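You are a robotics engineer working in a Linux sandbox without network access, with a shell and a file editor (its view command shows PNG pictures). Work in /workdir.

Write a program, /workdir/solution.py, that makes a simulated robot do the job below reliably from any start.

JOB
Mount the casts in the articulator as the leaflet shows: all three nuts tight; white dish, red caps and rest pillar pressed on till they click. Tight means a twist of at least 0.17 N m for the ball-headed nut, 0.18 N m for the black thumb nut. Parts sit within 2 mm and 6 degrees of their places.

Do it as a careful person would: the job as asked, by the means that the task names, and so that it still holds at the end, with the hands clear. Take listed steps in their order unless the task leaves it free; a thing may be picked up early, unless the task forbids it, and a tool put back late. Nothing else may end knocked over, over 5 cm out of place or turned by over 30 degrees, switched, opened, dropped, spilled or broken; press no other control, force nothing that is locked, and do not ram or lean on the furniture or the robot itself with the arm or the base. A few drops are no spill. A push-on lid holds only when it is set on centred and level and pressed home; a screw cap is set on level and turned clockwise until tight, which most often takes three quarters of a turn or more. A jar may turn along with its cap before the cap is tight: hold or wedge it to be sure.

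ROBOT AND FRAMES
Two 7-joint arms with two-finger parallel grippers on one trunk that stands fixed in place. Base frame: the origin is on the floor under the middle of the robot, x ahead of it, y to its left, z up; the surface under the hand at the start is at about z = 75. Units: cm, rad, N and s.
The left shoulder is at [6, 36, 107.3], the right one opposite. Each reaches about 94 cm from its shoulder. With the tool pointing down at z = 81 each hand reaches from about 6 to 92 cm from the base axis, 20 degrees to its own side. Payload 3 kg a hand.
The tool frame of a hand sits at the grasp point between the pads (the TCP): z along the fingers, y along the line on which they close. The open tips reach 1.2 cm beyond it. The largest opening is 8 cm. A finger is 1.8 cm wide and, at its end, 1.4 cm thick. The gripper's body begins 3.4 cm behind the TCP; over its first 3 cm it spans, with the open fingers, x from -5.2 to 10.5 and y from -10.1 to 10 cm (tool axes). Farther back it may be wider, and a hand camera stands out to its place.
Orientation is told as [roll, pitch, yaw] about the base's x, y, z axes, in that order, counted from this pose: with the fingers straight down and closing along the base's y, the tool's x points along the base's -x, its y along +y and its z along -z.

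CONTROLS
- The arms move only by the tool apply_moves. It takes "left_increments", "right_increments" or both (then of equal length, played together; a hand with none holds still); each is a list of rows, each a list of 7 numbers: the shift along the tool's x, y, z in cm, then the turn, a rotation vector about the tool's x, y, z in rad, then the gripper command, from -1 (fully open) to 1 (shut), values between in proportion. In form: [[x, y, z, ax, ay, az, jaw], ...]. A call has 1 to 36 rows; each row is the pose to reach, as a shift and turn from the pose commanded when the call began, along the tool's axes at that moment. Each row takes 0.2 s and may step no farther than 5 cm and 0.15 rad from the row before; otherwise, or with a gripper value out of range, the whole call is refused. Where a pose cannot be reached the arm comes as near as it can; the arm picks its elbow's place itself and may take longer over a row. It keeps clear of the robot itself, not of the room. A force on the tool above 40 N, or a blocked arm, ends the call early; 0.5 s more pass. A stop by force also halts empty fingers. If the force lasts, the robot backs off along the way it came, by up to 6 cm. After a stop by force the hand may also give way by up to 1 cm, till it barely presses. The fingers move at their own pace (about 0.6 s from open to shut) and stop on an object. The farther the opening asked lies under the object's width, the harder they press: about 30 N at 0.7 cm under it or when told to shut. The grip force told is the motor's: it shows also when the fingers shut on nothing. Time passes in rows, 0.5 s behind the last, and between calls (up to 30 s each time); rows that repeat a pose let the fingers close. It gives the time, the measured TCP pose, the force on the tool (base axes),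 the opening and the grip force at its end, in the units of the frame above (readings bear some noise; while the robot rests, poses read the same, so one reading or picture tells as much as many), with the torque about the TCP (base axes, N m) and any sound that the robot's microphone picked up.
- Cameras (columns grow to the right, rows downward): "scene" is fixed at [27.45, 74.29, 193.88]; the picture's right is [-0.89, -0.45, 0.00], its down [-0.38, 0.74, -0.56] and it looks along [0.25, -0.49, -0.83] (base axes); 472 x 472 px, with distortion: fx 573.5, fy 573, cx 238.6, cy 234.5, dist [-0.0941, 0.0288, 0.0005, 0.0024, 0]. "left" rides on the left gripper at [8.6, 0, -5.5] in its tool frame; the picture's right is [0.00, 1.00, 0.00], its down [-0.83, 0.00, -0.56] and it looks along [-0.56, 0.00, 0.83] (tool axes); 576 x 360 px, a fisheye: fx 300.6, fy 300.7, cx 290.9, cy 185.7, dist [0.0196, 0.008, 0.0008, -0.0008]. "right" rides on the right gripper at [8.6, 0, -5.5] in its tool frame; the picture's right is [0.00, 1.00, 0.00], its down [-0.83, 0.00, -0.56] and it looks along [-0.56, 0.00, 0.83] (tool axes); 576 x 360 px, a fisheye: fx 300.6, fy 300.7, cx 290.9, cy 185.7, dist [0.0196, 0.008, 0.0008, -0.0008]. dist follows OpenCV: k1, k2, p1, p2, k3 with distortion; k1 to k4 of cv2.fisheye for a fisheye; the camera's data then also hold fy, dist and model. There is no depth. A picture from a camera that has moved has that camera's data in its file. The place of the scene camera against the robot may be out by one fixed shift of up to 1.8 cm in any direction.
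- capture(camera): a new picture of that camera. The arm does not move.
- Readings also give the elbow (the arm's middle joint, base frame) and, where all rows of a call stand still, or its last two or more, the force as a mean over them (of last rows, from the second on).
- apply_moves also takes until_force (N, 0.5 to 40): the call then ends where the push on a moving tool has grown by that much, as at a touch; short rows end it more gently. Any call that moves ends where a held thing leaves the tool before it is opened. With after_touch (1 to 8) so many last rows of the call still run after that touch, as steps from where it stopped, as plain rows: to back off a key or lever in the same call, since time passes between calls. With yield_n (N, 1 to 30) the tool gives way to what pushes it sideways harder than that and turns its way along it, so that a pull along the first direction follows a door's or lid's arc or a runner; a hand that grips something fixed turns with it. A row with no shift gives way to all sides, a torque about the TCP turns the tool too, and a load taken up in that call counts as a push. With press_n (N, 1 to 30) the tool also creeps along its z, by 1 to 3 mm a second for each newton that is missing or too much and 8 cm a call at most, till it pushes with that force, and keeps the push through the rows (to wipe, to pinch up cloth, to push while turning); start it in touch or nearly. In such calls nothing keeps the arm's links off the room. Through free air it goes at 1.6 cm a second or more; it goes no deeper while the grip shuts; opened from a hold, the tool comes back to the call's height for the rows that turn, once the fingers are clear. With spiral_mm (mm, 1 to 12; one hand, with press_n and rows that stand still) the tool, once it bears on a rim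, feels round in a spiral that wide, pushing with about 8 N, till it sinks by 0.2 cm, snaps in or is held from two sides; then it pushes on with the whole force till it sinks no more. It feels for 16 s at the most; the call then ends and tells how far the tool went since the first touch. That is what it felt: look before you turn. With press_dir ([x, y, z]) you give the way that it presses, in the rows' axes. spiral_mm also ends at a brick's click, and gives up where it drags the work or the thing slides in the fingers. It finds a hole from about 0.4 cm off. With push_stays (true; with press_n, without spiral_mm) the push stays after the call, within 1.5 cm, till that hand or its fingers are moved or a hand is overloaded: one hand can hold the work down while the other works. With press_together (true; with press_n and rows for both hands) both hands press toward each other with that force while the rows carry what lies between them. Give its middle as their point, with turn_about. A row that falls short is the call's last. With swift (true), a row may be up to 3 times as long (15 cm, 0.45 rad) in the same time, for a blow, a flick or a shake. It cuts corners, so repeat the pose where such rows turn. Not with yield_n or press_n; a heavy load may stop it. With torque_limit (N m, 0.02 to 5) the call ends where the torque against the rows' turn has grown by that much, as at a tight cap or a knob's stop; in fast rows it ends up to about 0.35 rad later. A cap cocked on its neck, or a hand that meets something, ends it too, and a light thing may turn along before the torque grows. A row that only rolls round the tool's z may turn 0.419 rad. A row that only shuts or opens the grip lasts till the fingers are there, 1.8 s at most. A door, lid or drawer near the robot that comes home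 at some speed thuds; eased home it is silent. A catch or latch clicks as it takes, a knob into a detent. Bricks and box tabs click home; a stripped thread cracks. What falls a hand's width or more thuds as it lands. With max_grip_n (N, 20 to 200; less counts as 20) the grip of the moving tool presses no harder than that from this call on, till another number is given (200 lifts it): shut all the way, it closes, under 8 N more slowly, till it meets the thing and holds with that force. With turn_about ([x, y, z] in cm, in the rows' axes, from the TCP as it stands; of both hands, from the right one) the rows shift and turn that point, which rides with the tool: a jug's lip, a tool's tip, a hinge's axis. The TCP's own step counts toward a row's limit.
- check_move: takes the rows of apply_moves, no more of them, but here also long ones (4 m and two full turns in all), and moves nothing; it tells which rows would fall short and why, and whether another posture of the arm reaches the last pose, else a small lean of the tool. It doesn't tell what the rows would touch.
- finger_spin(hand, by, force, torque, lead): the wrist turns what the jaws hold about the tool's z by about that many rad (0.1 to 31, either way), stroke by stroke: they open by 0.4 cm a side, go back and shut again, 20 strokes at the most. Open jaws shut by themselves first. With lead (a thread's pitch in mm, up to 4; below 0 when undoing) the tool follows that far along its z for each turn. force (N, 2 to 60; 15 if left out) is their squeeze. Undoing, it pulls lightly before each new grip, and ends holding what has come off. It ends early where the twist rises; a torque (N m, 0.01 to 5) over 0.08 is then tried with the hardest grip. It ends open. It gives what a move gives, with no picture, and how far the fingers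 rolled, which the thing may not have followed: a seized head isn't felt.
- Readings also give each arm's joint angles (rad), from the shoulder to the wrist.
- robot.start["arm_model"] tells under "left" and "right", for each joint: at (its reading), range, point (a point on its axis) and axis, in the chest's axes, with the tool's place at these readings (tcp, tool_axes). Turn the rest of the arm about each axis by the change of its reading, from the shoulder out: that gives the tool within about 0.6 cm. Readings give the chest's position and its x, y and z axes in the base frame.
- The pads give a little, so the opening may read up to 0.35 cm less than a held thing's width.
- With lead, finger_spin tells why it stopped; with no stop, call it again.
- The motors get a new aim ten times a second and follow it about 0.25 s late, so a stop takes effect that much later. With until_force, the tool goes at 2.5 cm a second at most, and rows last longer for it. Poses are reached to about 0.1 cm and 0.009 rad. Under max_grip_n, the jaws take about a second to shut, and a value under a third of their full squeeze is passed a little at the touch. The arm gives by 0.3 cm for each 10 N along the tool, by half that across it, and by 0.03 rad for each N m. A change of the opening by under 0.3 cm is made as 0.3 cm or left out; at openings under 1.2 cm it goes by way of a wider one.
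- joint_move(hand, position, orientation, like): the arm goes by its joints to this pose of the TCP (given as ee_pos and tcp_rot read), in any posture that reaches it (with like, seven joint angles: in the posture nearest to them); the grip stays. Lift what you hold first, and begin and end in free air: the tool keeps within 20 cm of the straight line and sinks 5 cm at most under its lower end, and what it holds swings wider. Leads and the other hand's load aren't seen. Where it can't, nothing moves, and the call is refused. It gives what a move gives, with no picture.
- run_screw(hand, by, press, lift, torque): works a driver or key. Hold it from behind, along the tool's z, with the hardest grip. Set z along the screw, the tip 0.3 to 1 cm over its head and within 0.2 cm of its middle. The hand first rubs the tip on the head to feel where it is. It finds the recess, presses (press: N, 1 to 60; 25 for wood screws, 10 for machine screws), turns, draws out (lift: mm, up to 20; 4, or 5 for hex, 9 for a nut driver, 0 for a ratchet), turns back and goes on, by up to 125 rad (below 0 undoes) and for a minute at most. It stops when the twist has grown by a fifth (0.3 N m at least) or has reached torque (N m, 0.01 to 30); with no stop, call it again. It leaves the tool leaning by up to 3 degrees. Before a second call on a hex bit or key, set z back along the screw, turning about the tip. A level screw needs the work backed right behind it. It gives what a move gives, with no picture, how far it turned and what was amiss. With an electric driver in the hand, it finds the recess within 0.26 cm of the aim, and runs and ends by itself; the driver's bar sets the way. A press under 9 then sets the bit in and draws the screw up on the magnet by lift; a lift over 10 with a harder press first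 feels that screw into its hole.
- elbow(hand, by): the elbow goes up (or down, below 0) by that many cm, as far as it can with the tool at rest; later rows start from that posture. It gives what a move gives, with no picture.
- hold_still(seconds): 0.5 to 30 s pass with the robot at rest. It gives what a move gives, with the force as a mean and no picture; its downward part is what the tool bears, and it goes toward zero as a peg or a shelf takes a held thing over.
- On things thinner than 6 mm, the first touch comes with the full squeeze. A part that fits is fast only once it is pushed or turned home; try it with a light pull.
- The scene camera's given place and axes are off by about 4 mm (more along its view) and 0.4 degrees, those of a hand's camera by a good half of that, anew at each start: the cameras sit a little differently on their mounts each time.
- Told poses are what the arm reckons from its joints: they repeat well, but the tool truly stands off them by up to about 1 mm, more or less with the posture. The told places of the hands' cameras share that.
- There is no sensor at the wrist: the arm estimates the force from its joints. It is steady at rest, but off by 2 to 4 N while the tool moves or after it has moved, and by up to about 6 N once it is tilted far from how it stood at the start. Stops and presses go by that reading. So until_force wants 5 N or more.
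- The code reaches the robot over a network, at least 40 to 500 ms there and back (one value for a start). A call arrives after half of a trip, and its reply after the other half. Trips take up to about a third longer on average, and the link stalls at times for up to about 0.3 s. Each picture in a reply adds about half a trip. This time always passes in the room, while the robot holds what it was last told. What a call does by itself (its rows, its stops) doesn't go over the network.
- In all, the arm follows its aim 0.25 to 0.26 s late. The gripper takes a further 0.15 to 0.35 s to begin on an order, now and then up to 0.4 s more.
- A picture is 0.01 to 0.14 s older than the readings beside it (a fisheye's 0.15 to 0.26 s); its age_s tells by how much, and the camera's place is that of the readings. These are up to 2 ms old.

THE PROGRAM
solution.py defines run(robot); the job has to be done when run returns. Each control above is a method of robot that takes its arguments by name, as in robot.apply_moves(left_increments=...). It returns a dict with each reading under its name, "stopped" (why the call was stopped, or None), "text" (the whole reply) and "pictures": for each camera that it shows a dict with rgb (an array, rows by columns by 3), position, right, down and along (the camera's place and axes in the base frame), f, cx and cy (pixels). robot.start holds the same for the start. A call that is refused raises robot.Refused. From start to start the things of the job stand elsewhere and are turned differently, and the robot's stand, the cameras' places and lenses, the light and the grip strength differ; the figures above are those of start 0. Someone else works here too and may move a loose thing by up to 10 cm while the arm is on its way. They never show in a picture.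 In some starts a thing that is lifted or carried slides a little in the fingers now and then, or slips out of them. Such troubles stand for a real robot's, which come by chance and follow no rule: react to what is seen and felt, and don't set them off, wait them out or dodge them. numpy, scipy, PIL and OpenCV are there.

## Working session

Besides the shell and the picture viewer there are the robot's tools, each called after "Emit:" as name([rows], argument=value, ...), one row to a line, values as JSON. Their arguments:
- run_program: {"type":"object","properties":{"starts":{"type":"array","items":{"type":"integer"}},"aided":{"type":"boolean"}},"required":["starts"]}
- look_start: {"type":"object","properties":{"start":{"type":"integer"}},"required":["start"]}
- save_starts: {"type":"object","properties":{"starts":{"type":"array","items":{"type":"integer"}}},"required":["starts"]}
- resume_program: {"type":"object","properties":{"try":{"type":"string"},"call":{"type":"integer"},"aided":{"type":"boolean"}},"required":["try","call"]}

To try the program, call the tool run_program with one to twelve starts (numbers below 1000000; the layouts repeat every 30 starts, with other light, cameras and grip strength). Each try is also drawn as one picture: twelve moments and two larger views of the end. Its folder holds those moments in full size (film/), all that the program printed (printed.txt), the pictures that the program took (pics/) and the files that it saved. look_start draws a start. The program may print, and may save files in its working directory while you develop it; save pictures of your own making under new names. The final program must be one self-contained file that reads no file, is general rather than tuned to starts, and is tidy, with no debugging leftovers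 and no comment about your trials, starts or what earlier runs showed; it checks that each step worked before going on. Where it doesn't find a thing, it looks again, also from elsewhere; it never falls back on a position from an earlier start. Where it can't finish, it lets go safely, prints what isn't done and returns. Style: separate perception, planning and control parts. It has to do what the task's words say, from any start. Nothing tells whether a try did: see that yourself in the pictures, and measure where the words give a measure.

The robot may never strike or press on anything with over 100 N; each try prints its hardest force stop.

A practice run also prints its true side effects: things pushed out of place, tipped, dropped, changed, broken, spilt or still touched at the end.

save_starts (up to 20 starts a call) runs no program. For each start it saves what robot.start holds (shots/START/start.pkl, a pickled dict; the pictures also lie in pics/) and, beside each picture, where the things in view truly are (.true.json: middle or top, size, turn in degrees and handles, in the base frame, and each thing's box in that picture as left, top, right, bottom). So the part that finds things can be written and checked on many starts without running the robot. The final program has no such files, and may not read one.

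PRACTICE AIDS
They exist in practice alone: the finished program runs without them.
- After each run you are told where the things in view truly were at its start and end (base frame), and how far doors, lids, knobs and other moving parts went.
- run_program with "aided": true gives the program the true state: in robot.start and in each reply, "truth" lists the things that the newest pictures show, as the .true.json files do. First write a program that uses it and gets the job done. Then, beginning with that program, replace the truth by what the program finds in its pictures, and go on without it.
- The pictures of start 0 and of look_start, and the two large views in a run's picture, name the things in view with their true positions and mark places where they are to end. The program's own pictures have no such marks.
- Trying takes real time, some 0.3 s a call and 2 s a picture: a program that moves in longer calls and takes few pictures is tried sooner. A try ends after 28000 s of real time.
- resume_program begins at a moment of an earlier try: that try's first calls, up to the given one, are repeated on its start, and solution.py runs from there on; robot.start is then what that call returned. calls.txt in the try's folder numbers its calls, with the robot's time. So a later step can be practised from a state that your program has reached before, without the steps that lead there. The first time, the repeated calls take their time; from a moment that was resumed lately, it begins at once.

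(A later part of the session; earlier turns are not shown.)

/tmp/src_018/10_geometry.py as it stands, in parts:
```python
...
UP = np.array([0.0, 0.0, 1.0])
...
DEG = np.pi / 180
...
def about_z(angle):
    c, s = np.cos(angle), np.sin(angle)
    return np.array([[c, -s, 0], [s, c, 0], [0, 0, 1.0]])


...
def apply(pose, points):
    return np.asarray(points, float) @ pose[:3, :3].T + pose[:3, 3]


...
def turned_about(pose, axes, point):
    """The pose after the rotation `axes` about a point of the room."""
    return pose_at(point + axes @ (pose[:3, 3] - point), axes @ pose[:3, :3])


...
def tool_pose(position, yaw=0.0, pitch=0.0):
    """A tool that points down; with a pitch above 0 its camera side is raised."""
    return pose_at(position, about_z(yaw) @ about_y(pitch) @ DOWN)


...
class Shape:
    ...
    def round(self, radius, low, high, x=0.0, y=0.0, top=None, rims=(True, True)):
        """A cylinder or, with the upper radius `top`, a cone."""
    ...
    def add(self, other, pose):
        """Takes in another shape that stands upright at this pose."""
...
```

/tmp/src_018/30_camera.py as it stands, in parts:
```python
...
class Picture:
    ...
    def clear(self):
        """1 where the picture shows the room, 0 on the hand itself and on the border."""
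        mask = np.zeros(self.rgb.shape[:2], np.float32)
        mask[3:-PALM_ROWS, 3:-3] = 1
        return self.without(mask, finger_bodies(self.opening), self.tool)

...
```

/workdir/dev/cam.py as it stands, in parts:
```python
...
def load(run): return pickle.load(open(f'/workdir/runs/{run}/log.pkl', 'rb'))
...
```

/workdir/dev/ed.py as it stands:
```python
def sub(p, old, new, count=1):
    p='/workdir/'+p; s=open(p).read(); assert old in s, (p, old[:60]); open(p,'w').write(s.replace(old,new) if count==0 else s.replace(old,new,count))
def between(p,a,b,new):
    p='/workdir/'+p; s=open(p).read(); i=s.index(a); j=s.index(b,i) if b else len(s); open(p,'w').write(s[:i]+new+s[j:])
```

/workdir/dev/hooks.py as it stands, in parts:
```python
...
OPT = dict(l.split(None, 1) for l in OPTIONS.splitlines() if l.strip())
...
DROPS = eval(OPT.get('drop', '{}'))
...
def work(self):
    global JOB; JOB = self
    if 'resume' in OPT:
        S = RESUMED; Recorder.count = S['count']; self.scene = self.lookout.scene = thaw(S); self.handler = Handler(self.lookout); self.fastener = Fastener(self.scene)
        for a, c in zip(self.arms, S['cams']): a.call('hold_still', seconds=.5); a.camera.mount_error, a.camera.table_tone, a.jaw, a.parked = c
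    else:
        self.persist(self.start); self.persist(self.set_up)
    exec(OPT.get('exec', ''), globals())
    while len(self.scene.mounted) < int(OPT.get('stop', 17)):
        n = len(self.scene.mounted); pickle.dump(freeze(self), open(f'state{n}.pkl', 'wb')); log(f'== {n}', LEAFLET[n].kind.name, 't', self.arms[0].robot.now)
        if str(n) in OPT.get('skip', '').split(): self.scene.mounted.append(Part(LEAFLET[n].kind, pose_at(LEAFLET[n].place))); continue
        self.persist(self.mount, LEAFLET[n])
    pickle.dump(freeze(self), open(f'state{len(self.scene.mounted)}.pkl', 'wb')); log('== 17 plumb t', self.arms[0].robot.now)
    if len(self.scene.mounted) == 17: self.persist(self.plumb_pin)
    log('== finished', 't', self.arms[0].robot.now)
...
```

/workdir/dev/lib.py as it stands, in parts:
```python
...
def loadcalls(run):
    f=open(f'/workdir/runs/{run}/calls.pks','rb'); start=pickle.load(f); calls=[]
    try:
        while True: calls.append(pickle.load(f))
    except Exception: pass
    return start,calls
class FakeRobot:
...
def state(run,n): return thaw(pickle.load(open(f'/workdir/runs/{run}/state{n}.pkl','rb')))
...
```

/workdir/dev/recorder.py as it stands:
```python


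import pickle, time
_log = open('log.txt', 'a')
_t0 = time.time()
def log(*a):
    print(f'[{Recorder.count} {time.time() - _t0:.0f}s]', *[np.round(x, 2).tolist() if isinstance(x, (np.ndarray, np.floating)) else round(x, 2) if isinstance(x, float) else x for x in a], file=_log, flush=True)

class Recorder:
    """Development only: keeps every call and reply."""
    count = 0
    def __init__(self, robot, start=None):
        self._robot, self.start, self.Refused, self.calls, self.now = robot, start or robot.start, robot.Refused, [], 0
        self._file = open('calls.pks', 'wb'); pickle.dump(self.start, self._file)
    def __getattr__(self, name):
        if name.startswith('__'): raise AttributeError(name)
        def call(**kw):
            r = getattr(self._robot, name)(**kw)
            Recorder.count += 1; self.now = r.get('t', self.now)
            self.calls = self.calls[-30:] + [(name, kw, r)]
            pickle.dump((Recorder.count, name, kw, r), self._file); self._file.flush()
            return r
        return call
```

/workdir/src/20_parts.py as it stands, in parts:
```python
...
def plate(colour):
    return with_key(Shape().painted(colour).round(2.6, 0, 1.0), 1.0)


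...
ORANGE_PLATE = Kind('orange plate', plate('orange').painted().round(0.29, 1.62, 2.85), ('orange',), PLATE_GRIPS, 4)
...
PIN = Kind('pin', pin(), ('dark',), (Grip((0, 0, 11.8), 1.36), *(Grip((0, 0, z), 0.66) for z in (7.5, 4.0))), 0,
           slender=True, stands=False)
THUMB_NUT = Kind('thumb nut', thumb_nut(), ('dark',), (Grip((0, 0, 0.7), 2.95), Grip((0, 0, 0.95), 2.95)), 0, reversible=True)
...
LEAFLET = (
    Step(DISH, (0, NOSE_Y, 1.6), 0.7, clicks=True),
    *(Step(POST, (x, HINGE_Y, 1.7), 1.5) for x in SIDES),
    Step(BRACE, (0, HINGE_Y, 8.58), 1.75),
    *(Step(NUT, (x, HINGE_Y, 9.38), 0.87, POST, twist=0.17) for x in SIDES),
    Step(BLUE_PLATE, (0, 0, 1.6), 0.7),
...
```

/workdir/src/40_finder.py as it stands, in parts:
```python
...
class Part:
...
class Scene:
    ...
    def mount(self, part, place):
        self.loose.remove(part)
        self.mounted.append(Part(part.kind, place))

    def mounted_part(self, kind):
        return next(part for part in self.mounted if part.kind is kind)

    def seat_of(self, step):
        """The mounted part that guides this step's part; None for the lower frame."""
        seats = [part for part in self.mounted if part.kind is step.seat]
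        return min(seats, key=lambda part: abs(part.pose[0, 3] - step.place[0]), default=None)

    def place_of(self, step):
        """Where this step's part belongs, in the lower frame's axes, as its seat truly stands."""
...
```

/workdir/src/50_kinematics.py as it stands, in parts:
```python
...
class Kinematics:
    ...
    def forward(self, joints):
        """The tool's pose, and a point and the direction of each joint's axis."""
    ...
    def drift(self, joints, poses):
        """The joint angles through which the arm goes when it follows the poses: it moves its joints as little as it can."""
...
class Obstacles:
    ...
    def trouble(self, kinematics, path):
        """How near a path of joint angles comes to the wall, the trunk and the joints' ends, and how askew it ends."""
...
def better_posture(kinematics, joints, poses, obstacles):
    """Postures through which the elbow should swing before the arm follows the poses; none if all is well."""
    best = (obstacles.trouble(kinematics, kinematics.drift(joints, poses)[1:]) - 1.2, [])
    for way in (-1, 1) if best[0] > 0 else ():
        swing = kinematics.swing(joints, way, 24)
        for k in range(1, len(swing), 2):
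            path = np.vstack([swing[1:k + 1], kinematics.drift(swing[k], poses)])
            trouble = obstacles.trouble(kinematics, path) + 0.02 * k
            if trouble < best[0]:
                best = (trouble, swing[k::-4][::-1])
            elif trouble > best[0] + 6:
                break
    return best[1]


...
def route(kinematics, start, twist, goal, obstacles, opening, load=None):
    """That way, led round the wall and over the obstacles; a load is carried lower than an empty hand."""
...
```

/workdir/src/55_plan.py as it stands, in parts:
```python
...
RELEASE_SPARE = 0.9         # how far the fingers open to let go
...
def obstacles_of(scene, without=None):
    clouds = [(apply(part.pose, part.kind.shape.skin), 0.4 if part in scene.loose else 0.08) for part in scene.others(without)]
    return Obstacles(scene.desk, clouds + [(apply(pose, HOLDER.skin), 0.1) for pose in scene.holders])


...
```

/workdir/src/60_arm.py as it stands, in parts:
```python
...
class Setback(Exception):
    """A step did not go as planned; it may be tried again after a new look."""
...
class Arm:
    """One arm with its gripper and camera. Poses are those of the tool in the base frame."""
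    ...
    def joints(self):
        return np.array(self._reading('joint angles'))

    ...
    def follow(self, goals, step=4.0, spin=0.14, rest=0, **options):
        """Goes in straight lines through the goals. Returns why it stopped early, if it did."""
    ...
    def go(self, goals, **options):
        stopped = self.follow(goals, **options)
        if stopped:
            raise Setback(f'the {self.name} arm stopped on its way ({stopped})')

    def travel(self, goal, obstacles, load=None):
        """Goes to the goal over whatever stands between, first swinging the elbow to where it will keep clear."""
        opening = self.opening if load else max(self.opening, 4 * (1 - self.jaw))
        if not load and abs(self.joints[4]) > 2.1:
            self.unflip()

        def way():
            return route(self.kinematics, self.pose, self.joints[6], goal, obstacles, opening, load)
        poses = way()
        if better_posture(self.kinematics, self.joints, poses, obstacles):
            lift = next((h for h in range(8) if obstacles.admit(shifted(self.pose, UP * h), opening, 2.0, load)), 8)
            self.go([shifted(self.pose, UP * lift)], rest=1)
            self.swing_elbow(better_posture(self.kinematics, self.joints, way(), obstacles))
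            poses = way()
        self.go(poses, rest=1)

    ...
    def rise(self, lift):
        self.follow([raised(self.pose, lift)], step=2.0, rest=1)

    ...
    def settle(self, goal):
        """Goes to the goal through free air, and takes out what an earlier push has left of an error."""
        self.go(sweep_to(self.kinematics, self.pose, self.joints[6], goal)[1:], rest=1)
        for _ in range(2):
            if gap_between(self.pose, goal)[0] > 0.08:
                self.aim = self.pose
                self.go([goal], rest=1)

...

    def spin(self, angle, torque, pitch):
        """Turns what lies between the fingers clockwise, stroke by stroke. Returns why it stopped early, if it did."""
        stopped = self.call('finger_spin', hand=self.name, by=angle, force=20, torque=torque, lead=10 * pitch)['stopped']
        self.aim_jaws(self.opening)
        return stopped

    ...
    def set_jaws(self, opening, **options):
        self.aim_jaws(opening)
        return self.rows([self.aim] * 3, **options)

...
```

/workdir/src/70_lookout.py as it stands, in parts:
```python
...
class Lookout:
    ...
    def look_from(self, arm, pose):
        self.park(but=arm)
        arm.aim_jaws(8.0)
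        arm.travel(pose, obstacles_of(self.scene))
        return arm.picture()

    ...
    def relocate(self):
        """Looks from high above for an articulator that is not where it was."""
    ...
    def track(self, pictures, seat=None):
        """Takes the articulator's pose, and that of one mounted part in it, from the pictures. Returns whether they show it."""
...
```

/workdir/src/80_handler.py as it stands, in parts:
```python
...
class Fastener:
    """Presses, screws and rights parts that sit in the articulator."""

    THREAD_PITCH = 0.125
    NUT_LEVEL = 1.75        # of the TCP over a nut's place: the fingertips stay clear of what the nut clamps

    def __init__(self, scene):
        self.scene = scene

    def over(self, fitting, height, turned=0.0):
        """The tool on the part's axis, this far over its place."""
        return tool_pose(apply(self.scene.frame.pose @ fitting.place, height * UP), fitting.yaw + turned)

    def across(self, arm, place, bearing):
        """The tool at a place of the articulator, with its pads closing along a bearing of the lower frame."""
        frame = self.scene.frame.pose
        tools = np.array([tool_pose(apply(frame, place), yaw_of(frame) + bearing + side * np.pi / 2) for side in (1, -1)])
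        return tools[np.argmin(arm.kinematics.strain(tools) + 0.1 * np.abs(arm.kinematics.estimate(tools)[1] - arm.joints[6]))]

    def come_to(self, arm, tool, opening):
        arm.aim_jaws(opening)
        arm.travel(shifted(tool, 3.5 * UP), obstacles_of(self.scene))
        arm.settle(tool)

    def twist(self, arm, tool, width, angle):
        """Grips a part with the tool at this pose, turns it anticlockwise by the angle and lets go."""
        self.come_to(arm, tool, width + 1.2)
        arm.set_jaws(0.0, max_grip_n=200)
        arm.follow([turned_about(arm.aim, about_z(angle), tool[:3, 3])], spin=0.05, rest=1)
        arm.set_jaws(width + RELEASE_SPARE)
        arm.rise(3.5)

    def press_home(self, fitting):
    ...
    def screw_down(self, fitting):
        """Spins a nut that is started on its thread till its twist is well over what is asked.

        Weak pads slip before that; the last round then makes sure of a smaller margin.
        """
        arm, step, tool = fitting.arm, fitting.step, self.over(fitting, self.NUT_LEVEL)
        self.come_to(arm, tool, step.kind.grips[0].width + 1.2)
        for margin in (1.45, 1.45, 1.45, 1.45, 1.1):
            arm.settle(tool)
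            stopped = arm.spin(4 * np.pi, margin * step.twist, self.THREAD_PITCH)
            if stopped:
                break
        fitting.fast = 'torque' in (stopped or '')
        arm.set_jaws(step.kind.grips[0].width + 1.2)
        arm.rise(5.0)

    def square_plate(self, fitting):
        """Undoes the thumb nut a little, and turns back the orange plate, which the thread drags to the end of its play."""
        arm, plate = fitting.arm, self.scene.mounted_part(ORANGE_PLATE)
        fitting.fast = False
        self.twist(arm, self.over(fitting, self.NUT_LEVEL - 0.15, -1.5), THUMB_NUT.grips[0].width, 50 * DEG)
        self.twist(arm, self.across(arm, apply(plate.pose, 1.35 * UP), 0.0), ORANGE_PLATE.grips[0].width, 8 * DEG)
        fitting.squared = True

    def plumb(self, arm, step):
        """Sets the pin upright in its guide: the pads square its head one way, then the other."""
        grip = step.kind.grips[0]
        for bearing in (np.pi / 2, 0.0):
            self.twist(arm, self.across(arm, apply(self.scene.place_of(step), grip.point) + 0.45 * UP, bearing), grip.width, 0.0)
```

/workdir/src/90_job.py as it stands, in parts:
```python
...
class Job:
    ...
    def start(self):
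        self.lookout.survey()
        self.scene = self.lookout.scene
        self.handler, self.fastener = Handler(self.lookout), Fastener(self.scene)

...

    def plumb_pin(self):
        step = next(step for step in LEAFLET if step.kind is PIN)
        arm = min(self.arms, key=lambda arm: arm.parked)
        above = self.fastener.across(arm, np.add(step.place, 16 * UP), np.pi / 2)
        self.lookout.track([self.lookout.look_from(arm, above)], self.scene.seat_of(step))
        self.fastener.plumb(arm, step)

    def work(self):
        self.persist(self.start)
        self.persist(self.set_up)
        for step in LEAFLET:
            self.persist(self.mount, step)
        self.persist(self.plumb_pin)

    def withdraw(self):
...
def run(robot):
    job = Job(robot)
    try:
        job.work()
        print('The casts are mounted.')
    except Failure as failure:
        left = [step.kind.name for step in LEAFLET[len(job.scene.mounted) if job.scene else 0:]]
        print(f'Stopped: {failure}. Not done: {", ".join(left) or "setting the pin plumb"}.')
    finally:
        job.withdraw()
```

```bash
cd /workdir/dev; export OMP_NUM_THREADS=1 OPENBLAS_NUM_THREADS=1; cat > t41.py <<'E'
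from lib import *
import re
for run in sorted(glob.glob('/workdir/runs/02[0-3]_*')+glob.glob('/workdir/runs/01[789]_*')):
    run=run.split('/')[-1]
    try: st,calls=loadcalls(run)
    except Exception: continue
    line='';lastk=0;grip=0
    for k,name,kw,r in calls:
        if kw.get('torque_limit'):
            n='left' if 'left_increments' in kw else 'right'; line+=f"\n   {k} {n[0]} grip {r[n+'_finger_force']}: "
        if name=='finger_spin':
            line+=f"{r.get('fingers rolled'):.1f}/{r.get('strokes')}{'T' if r['stopped'] and 'torque' in r['stopped'] else '?' if r['stopped'] else ''}{'(low)' if kw['torque']<0.21 else ''} "
    if line: print(run,line)
E
python3 t41.py
```

```text
017_start1 
   156 l grip 34.2: 12.6/5 12.6/5 9.4/5T 
   190 r grip 34.1: 12.6/5 12.6/5 9.2/5T 
   414 r grip 33.9: 12.6/5 12.6/5 9.3/5T 0.8/2T 
017_start22 
   149 l grip 43.0: 12.6/5 12.6/5 10.7/6T 
   198 r grip 42.7: 12.6/5 12.6/5 12.6/5 12.6/5 1.2/2T(low) 
   390 r grip 42.8: 12.6/5 12.6/5 9.2/5T 0.7/2T 
017_start24 
   162 r grip 31.6: 12.6/5 12.6/5 12.6/5 12.6/5 0.2/2T(low) 
   200 r grip 32.2: 12.6/5 12.6/5 12.6/7 12.6/5 0.4/2T(low) 
   389 r grip 31.5: 12.6/5 12.6/5 9.3/5T 0.4/2T 
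017_start35 
   150 r grip 28.3: 12.6/5 12.6/5 10.6/5T 
   184 r grip 27.9: 12.6/5 12.6/5 12.6/5 12.6/5 0.0/2T(low) 
   381 r grip 27.7: 12.6/5 12.6/5 9.6/5T 0.4/2T 
018_start42 
   165 l grip 41.5: 12.6/5 12.6/5 10.0/5T 
   229 l grip 42.0: 12.6/5 12.6/5 9.2/5T 
   412 r grip 42.4: 12.6/5 12.6/5 9.4/5T 0.8/2T 
018_start60 
   179 r grip 37.5: 12.6/5 12.6/5 10.2/6T 
   244 r grip 38.5: 12.6/5 12.6/5 12.6/7 12.6/7 0.0/2T(low) 
   450 r grip 38.5: 12.6/5 12.6/5 9.4/5T 0.7/2T 
018_start65 
   149 r grip 25.0: 12.6/5 12.6/5 10.0/5T 
   183 r grip 24.5: 12.6/5 12.6/5 9.4/6T 
   397 r grip 25.6: 12.6/5 12.6/5 9.2/5T 0.8/2T 
019_start2 
   446 l grip 28.2: 12.6/5 12.6/5 11.9/8T 
   481 r grip 28.2: 12.6/5 12.6/5 12.6/5 12.6/5 12.6/5(low) 12.6/5 12.6/5 12.6/5 12.6/5 12.6/5(low) 12.6/5 12.6/5 12.6/5 12.6/5 12.6/5(low) 12.6/5 12.6/5 12.6/5 12.6/5 12.6/5(low) 12.6/5 12.6/5 12.6/5 12.6/5 12.6/5(low) 12.6/5 12.6/5 12.6/5 12.6/5 12.6/5(low) 12.6/5 12.6/5 12.6/5 12.6/5 12.6/5(low) 12.6/5 12.6/5 12.6/5 12.6/5 12.6/5(low) 
019_start4 
   219 r grip 40.0: 12.6/5 12.6/5 10.9/6T 
   254 r grip 40.2: 12.6/5 12.6/5 9.5/6T 
   510 r grip 39.7: 12.6/5 12.6/5 9.3/5T 0.8/2T 
019_start6 
   317 l grip 39.7: 12.6/5 12.6/5 12.6/5 12.6/5 0.7/2T(low) 
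   361 r grip 40.2: 0.0/0? 
   478 r grip 39.7: 0.0/0? 
020_start10 
   220 r grip 32.7: 12.6/5 12.6/5 9.0/6T 
   274 r grip 33.1: 12.6/5 12.6/5 12.6/7 9.1/8 0.0/2T(low) 
   480 r grip 33.0: 12.6/5 12.6/5 9.4/5T 0.8/2T 
020_start11 
   154 l grip 39.1: 12.6/5 12.6/5 9.6/5T 
   188 r grip 38.9: 12.6/5 12.6/5 9.7/5T 
020_start13 
   185 r grip 35.2: 12.6/5 12.6/5 9.9/5T 
   221 r grip 35.0: 12.6/5 12.6/5 9.4/5T 
020_start14 
   268 r grip 42.0: 12.6/5 12.6/5 9.9/5T 
   331 r grip 41.6: 12.6/5 12.6/5 9.4/5T 
   578 r grip 42.0: 12.6/5 12.6/5 9.4/5T 0.9/2T 
020_start16 
   164 r grip 29.1: 12.6/5 12.6/5 12.6/5 12.6/5 0.5/2T(low) 
   205 l grip 29.1: 12.6/5 12.6/5 12.0/6T 
   445 r grip 29.3: 12.6/5 12.6/5 9.3/5T 0.4/2T 
020_start17 
   237 l grip 30.3: 12.6/5 12.6/5 12.6/6 12.6/5 0.7/2T(low) 
   290 r grip 29.9: 12.6/5 12.6/5 12.6/6 12.6/5 0.9/2T(low) 
   514 r grip 29.8: 12.6/5 12.6/5 9.2/5T 0.4/2T 
020_start9 
   164 r grip 27.5: 12.6/5 12.6/5 12.6/5 12.6/5 0.7/2T(low) 
   202 r grip 27.6: 12.6/5 12.6/5 12.6/5 12.6/6 0.0/2T(low) 
   403 r grip 28.2: 12.6/5 12.6/5 9.4/5T 0.8/2T 
022_start111 
   219 r grip 29.2: 12.6/5 12.6/5 9.5/6T 
   253 r grip 28.4: 12.6/5 12.6/5 12.6/5 12.6/5 0.0/2T(low) 
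   462 r grip 29.5: 12.6/5 12.6/5 9.3/5T 0.5/2T 
022_start97 
   193 l grip 41.6: 12.6/5 12.6/5 9.4/5T 
   227 r grip 41.7: 12.6/5 12.6/5 9.4/5T 
   442 r grip 41.6: 12.6/5 12.6/5 9.2/5T 1.1/2T 
022_start98 
   181 r grip 26.6: 12.6/5 12.6/5 10.0/5T 
   253 r grip 27.2: 12.6/5 12.6/5 12.6/7 12.6/5 0.0/2T(low) 
   478 r grip 27.1: 12.6/5 12.6/5 9.4/5T 0.5/2T 
023_start103 
   230 r grip 29.2: 12.6/5 12.6/5 9.8/5T 
   298 r grip 28.5: 12.6/5 12.6/5 12.6/7 10.7/8T 
   522 r grip 28.8: 12.6/5 12.6/5 9.2/5T 0.8/2T 
023_start110 
   225 r grip 28.6: 12.6/5 12.6/5 12.6/5 12.6/5 0.3/2T(low) 
   301 r grip 29.1: 12.6/5 12.6/5 12.6/5 12.6/5 11.5/10(low) 12.6/6 12.6/5 12.6/6 12.6/5 0.0/2T(low) 
   526 r grip 28.5: 12.6/5 12.6/5 9.6/5T 0.6/2T 
023_start93 
   187 r grip 43.8: 12.6/5 12.6/5 10.3/5T 
   223 r grip 43.7: 12.6/5 12.6/5 10.1/6T 
   423 r grip 44.0: 12.6/5 12.6/5 9.0/5T 0.6/2T 
023_start96 
   178 l grip 23.1: 12.6/5 12.6/5 9.8/5T 
   214 r grip 22.8: 12.6/5 12.6/5 12.6/7 5.4/9 0.0/2T(low) 
   446 r grip 22.9: 12.6/5 12.6/5 9.6/5T 0.6/2T 
```

```bash
cd /workdir/dev; export OMP_NUM_THREADS=1 OPENBLAS_NUM_THREADS=1; cat > t42.py <<'E'
from lib import *
run='023_start96'; st,calls=loadcalls(run); R={k:r for k,n,kw,r in calls}; KW={k:kw for k,n,kw,r in calls}
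scene=state(run,6); obs=obstacles_of(scene); arm=Arm(FakeRobot(st),'right'); kin=arm.kinematics
print(scene.desk.right)
goal=tool_pose([47,-36,104],0,.25)
for k in (235,237):
    arm.reply=R[k]; poses=route(kin,arm.pose,arm.joints[6],goal,obs,8.0)
    path=kin.drift(arm.joints,poses); print(k,'trouble',obs.trouble(kin,path[1:]),len(poses))
    for q in path[::3]: print('   ',q.round(2),kin.forward(q)[1][3].round(1),kin.forward(q)[0][:3,3].round(1))
    sw=better_posture(kin,arm.joints,poses,obs); print([s.round(2) for s in sw])
    for way in(-1,1):
        swing=kin.swing(arm.joints,way,24)
        print(way,[round(obs.trouble(kin,np.vstack([swing[1:j+1],kin.drift(swing[j],poses)])),1) for j in range(1,24,2)])
print(KW[236],KW[237])
E
python3 t42.py
```

```text
-55.000000000000256
235 trouble 19.149956126548904 25
    [ 1.35  1.15 -1.24  1.46  1.1   1.32 -2.7 ] [ 20.1  -8.4 117.7] [66.7  0.4 91. ]
    [ 1.45  1.12 -1.31  1.62  1.11  1.29 -2.54] [ 17.4  -7.8 119.1] [64.9 -2.8 92.2]
    [ 1.57  1.11 -1.41  1.81  1.11  1.29 -2.28] [ 14.3  -7.1 120.2] [62.4 -7.5 93.9]
    [ 1.65  1.12 -1.52  1.95  1.09  1.33 -2.01] [ 11.9  -6.7 120.6] [ 59.8 -12.3  95.6]
    [ 1.7   1.15 -1.61  2.06  1.06  1.39 -1.74] [ 10.4  -6.5 120.5] [ 57.2 -17.   97.2]
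    [ 1.72  1.18 -1.7   2.14  1.02  1.48 -1.48] [  9.9  -6.3 120.3] [ 54.7 -21.7  98.9]
    [ 1.69  1.21 -1.78  2.2   0.98  1.58 -1.24] [ 10.5  -6.3 120.1] [ 52.1 -26.5 100.6]
    [ 1.64  1.22 -1.86  2.25  0.94  1.68 -1.02] [ 12.   -6.6 120.2] [ 49.5 -31.2 102.3]
    [ 1.55  1.23 -1.92  2.28  0.9   1.78 -0.82] [ 14.3  -7.3 120.5] [ 47. -36. 104.]
[array([ 1.21,  0.9 , -0.91,  1.49,  0.76,  1.12, -2.58]), array([ 0.97,  0.74, -0.55,  1.51,  0.43,  1.01, -2.43])]
-1 [np.float64(21.8), np.float64(24.5), np.float64(28.3), np.float64(32.5), np.float64(36.7), np.float64(41.1), np.float64(46.3), np.float64(52.5), np.float64(59.1), np.float64(66.2), np.float64(75.0), np.float64(72.7)]
1 [np.float64(16.2), np.float64(12.9), np.float64(8.9), np.float64(4.0), np.float64(14.0), np.float64(6.4), np.float64(1.5), np.float64(1.4), np.float64(1.4), np.float64(1.4), np.float64(1.5), np.float64(1.9)]
237 trouble 13.0589074759032 25
    [ 0.96  0.74 -0.53  1.51  0.41  1.01 -2.41] [ 24.7 -16.7 125.9] [66.7  0.5 91.1]
    [ 1.03  0.64 -0.61  1.67  0.41  0.96 -2.21] [ 22.6 -17.6 128.6] [64.9 -2.8 92.2]
    [ 1.15  0.52 -0.75  1.87  0.37  0.91 -1.9 ] [ 19.6 -19.1 131.7] [62.4 -7.5 93.8]
    [ 1.29  0.42 -0.91  2.02  0.31  0.9  -1.56] [ 17.1 -21.1 134.2] [ 59.8 -12.2  95.5]
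    [ 1.43  0.31 -1.09  2.14  0.21  0.93 -1.2 ] [ 15.1 -24.  136.3] [ 57.2 -17.   97.1]
    [ 1.61  0.16 -1.31  2.22  0.06  0.99 -0.82] [ 13.7 -28.6 138.1] [ 54.7 -21.8  98.7]
    [ 1.21 -0.1  -0.97  2.28 -0.2   1.1  -0.35] [ 12.9 -36.9 139.2] [ 52.1 -26.6 100.5]
    [ 1.11 -0.26 -0.94  2.33 -0.26  1.2  -0.03] [ 10.5 -42.1 139.1] [ 49.5 -31.2 102.3]
    [ 0.97 -0.39 -0.91  2.36 -0.28  1.29  0.25] [  7.3 -45.6 138.5] [ 47. -36. 104.]
[array([ 0.66,  0.66, -0.15,  1.52,  0.11,  0.96, -2.25]), array([ 0.35,  0.67,  0.24,  1.52, -0.19,  0.97, -2.09])]
-1 [np.float64(8.3), np.float64(12.5), np.float64(15.9), np.float64(18.8), np.float64(21.5), np.float64(24.2), np.float64(27.8), np.float64(32.0), np.float64(36.3), np.float64(40.6), np.float64(45.7), np.float64(51.9)]
1 [np.float64(11.3), np.float64(4.2), np.float64(0.1), np.float64(0.0), np.float64(0.0), np.float64(0.0), np.float64(0.2), np.float64(0.7), np.float64(24.1), np.float64(37.3), np.float64(52.9), np.float64(65.9)]
{'hand': 'right', 'like': [1.2100059663033733, 0.9025355257006779, -0.9102752527120814, 1.4870202597394249, 0.7579987376128693, 1.1228522326494834, -2.58130934490112], 'position': [66.7, 0.36, 91.03], 'orientation': [0.0, 0.0, 2.731]} {'hand': 'right', 'like': [0.972017330368595, 0.7386742244348934, -0.5512162284121254, 1.5142504992534616, 0.43032571890859295, 1.0052845972560456, -2.42550847585888], 'position': [66.7, 0.36, 91.03], 'orientation': [0.0, 0.0, 2.731]}
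```

```bash
cd /workdir/dev; cat > e40.py <<'E'
from ed import *
sub('src/50_kinematics.py','''            trouble = obstacles.trouble(kinematics, path) + 0.02 * k
            if trouble < best[0]:
                best = (trouble, swing[k::-4][::-1])
            elif trouble > best[0] + 6:
                break
''','''            trouble = obstacles.trouble(kinematics, path) + 0.02 * k
            if trouble < best[0]:
                best = (trouble, swing[k::-4][::-1])
            elif obstacles.trouble(kinematics, np.array(swing[1:k + 1]), settled=False) > best[0]:
                break
''')
E
sed -n '/def trouble/,/^def better/p' ../src/50_kinematics.py | head -5 >/dev/null
cat > e40.py <<'E'
from ed import *
sub('src/50_kinematics.py','''            if trouble < best[0]:
                best = (trouble, swing[k::-4][::-1])
            elif trouble > best[0] + 6:
                break
''','''            if trouble < best[0]:
                best = (trouble, swing[k::-4][::-1])
''')
sub('src/60_arm.py','''        poses = way()
        if better_posture(self.kinematics, self.joints, poses, obstacles):
            lift =''','''        poses = way()
        for _ in range(2):
            if not better_posture(self.kinematics, self.joints, poses, obstacles):
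                break
            lift =''')
sub('src/60_arm.py','''    def spin(self, angle, torque, pitch):''','''    def spin(self, angle, squeeze, torque, pitch):''')
sub('src/60_arm.py','''by=angle, force=20, torque''','''by=angle, force=squeeze, torque''')
sub('src/80_handler.py','''        """Grips a part with the tool at this pose, turns it anticlockwise by the angle and lets go."""
        self.come_to(arm, tool, width + 1.2)
        arm.set_jaws(0.0, max_grip_n=200)
        arm.follow([turned_about(arm.aim, about_z(angle), tool[:3, 3])], spin=0.05, rest=1)
        arm.set_jaws(width + RELEASE_SPARE)
        arm.rise(3.5)
''','''        """Grips a part with the tool at this pose, turns it anticlockwise and lets go. Returns whether the pads met it."""
        self.come_to(arm, tool, width + 1.2)
        arm.set_jaws(0.0, max_grip_n=200)
        met = abs(arm.opening - width) < 0.45
        if met:
            arm.follow([turned_about(arm.aim, about_z(angle), tool[:3, 3])], spin=0.05, rest=1)
        arm.set_jaws(max(width, arm.opening) + RELEASE_SPARE)
        arm.rise(3.5)
        return met
''')
sub('src/80_handler.py','''        Weak pads slip before that; the last round then makes sure of a smaller margin.
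        """
        arm, step, tool = fitting.arm, fitting.step, self.over(fitting, self.NUT_LEVEL)
        self.come_to(arm, tool, step.kind.grips[0].width + 1.2)
        for margin in (1.45, 1.45, 1.45, 1.45, 1.1):
            arm.settle(tool)
            stopped = arm.spin(4 * np.pi, margin * step.twist, self.THREAD_PITCH)
            if stopped:
                break
        fitting.fast = 'torque' in (stopped or '')
        arm.set_jaws(step.kind.grips[0].width + 1.2)
''','''        Weak pads slip before that; the last rounds then make sure of a smaller margin.
        """
        arm, step, tool = fitting.arm, fitting.step, self.over(fitting, self.NUT_LEVEL)
        width = step.kind.grips[0].width
        self.come_to(arm, tool, width + 1.2)
        for margin in (1.45, 1.45, 1.45, 1.3, 1.1, 1.1):
            arm.settle(tool)
            stopped = arm.spin(4 * np.pi, self.SPIN_HOLD / width, margin * step.twist, self.THREAD_PITCH)
            if stopped:
                break
        fitting.fast = 'torque' in (stopped or '')
        arm.set_jaws(width + 1.2)
''')
sub('src/80_handler.py','''what the nut clamps
''','''what the nut clamps
    SPIN_HOLD = 66.0        # squeeze times width, in N cm: the pads slip on a nut soon after it is tight
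''')
sub('src/80_handler.py','''        fitting.fast = False
        self.twist(arm, self.over(fitting, self.NUT_LEVEL - 0.15, -1.5), THUMB_NUT.grips[0].width, 50 * DEG)
        self.twist(arm, self.across(arm, apply(plate.pose, 1.35 * UP), 0.0), ORANGE_PLATE.grips[0].width, 8 * DEG)
        fitting.squared = True
''','''        fitting.fast = False
        fitting.squared = (
            self.twist(arm, self.over(fitting, self.NUT_LEVEL - 0.15, -1.5), THUMB_NUT.grips[0].width, 50 * DEG)
            and self.twist(arm, self.across(arm, apply(plate.pose, 1.35 * UP), 0.0), ORANGE_PLATE.grips[0].width, 8 * DEG))
        if not fitting.squared:
            raise Setback('the orange plate could not be set square')
''')
sub('src/80_handler.py','''        """Sets the pin upright in its guide: the pads square its head one way, then the other."""
        grip = step.kind.grips[0]
        for bearing in (np.pi / 2, 0.0):
            self.twist(arm, self.across(arm, apply(self.scene.place_of(step), grip.point) + 0.45 * UP, bearing), grip.width, 0.0)
''','''        """Sets the pin upright in its guide: the pads square its head one way, then the other. Returns whether they met it."""
        grip = step.kind.grips[0]
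        head = apply(self.scene.place_of(step), grip.point) + 0.45 * UP
        return all(self.twist(arm, self.across(arm, head, bearing), grip.width, 0.0) for bearing in (np.pi / 2, 0.0))
''')
sub('src/40_finder.py','''    def mounted_part(self, kind):''','''    def unmount(self, kind):
        """Counts a mounted part as loose again, and as not seen."""
        part = self.mounted_part(kind)
        self.mounted.remove(part)
        self.loose.append(Part(kind, self.frame.pose @ part.pose))

    def mounted_part(self, kind):''')
sub('src/90_job.py','''    def plumb_pin(self):
        step = next(step for step in LEAFLET if step.kind is PIN)
        arm = min(self.arms, key=lambda arm: arm.parked)
        above = self.fastener.across(arm, np.add(step.place, 16 * UP), np.pi / 2)
        self.lookout.track([self.lookout.look_from(arm, above)], self.scene.seat_of(step))
        self.fastener.plumb(arm, step)
''','''    def plumb_pin(self):
        """Pressing on the hinge rocks the upper frame, which leaves the pin askew or throws it out."""
        scene, step = self.scene, next(step for step in LEAFLET if step.kind is PIN)
        if scene.loose:
            self.mount(step)
        arm = min(self.arms, key=lambda arm: arm.parked)
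        above = self.fastener.across(arm, np.add(step.place, 16 * UP), np.pi / 2)
        if not self.lookout.track([self.lookout.look_from(arm, above)], scene.seat_of(step)):
            self.lookout.relocate()
            raise Setback('the articulator was not where it had been')
        if not self.fastener.plumb(arm, step):
            scene.unmount(PIN)
            raise Setback('the pin is not in its guide')
''')
sub('src/90_job.py','''        left = [step.kind.name for step in LEAFLET[len(job.scene.mounted) if job.scene else 0:]]
''','''        left = [each.kind.name for each in (job.scene.loose if job.scene else LEAFLET)]
''')
E
python3 e40.py; cd ..; git status 2>/dev/null | head -3; cat dev/build.sh; cat dev/options.txt options.txt 2>/dev/null; head -30 runs/023_start103/calls.txt | cut -c1-200; tail -3 runs/023_start103/calls.txt | cut -c1-200
```

```text
#!/bin/bash
# build.sh [dev files...]: concatenates src/*.py and the given dev files into solution.py
cd /workdir; cat src/*.py > solution.py
if [ $# -gt 0 ]; then python3 -c "print('OPTIONS =', repr(open('dev/options.txt').read()))" >> solution.py; cat "$@" >> solution.py; fi
python3 -m py_compile solution.py && wc -l solution.py
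1 1.9 s apply_moves
2 4.2 s apply_moves
3 6.2 s apply_moves
4 6.4 s capture
5 8.4 s apply_moves
6 8.7 s capture
7 10.6 s apply_moves
8 10.8 s capture
9 13.2 s apply_moves
10 13.4 s capture
11 15.4 s apply_moves
12 15.6 s capture
13 17.4 s apply_moves
14 17.7 s capture
15 20.8 s apply_moves
16 22.3 s apply_moves
17 22.6 s capture
18 24.7 s apply_moves
19 24.9 s capture
20 26.8 s apply_moves
21 27.1 s capture
22 29.4 s apply_moves
23 29.6 s capture
24 31.5 s apply_moves
25 31.8 s capture
26 33.6 s apply_moves
27 33.9 s capture
28 66.9 s apply_moves
29 71.9 s apply_moves
30 72.2 s capture
660 1735.6 s apply_moves
661 1737.0 s apply_moves
662 1744.0 s apply_moves
```

```bash
cd /workdir/dev; cat drops.py; ls ../shots | tr '\n' ' '; cat > e41.py <<'E'
from ed import *
sub('src/80_handler.py','met = abs(arm.opening - width) < 0.45','met = width / 3 < arm.opening < width + 0.45')
sub('dev/hooks.py',"""        if str(n) in OPT.get('skip', '').split():""","""        if str(n) in OPT.get('skip', '').split() or (n == 12 and DROPS.get('fakepin')):""")
sub('dev/hooks.py',"""    if len(self.scene.mounted) == 17: self.persist""","""    if DROPS.get('fakepin'): self.scene.loose.clear()
    if len(self.scene.mounted) == 17: self.persist""")
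E
python3 e41.py; grep -n "twist\b\|spin(" ../src/*.py | grep -v "step.twist\|kinematics" | head -20
```

```text
import pickle,sys
plan=eval(sys.argv[1]); m={}
for s,d in plan.items(): m[tuple(pickle.load(open(f'/workdir/shots/{s}/start.pkl','rb'))['left_ee_pos'])]=d
open('/workdir/dev/options.txt','w').write('dropmap '+repr(m)+'\n'); print(m)
0 1 10 11 12 13 14 15 16 17 18 19 2 20 21 22 23 24 25 26 27 28 29 3 4 5 6 7 8 9 ../src/20_parts.py:219:    twist: float = 0.0      # N m from which it is tight, if it is screwed down
../src/20_parts.py:227:    *(Step(NUT, (x, HINGE_Y, 9.38), 0.87, POST, twist=0.17) for x in SIDES),
../src/20_parts.py:235:    Step(THUMB_NUT, (0, 0, 12.32), 0.63, UPPER, twist=0.18),
../src/55_plan.py:168:                turned = 4 * np.maximum(np.abs(twist - (low + high) / 2) - 0.6, 0)
../src/60_arm.py:161:    def spin(self, angle, squeeze, torque, pitch):
../src/80_handler.py:221:    def twist(self, arm, tool, width, angle):
../src/80_handler.py:268:        """Spins a nut that is started on its thread till its twist is well over what is asked.
../src/80_handler.py:289:            self.twist(arm, self.over(fitting, self.NUT_LEVEL - 0.15, -1.5), THUMB_NUT.grips[0].width, 50 * DEG)
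../src/80_handler.py:290:            and self.twist(arm, self.across(arm, apply(plate.pose, 1.35 * UP), 0.0), ORANGE_PLATE.grips[0].width, 8 * DEG))
../src/80_handler.py:298:        return all(self.twist(arm, self.across(arm, head, bearing), grip.width, 0.0) for bearing in (np.pi / 2, 0.0))
```

```bash
cd /workdir/dev; export OMP_NUM_THREADS=1 OPENBLAS_NUM_THREADS=1; python3 -c "
from lib import *
print(loadcalls('023_start93')[0]['left_ee_pos'], pickle.load(open('/workdir/shots/3/start.pkl','rb'))['left_ee_pos'])
"; python3 drops.py "{4:{'fakepin':[1]}}"; ./build.sh dev/recorder.py dev/hooks.py; time python3 t42.py | grep array
```

```text
[58.01, 24.34, 108.5] [50.61, 26.16, 108.71]
{(54.01, 21.74, 109.1): {'fakepin': [1]}}
3009 solution.py
[array([ 1.21,  0.9 , -0.91,  1.49,  0.76,  1.12, -2.58]), array([ 0.97,  0.74, -0.55,  1.51,  0.43,  1.01, -2.43]), array([ 0.68,  0.66, -0.17,  1.53,  0.13,  0.96, -2.26]), array([ 0.36,  0.67,  0.22,  1.53, -0.16,  0.96, -2.1 ])]
[array([ 0.66,  0.66, -0.15,  1.52,  0.11,  0.96, -2.25]), array([ 0.35,  0.67,  0.24,  1.52, -0.19,  0.97, -2.09])]
real	0m2.529s
user	0m2.349s
sys	0m0.170s
```

Emit:
save_starts(starts=[94])

```text
shots/94: start.pkl, pics/000_scene.true.json, pics/000_right.true.json, pics/000_left.true.json
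```

```bash
cd /workdir/dev; python3 drops.py "{94:{'fakepin':[1]}}"; ./build.sh dev/recorder.py dev/hooks.py
```

```text
{(50.65, 32.66, 101.58): {'fakepin': [1]}}
3009 solution.py
```

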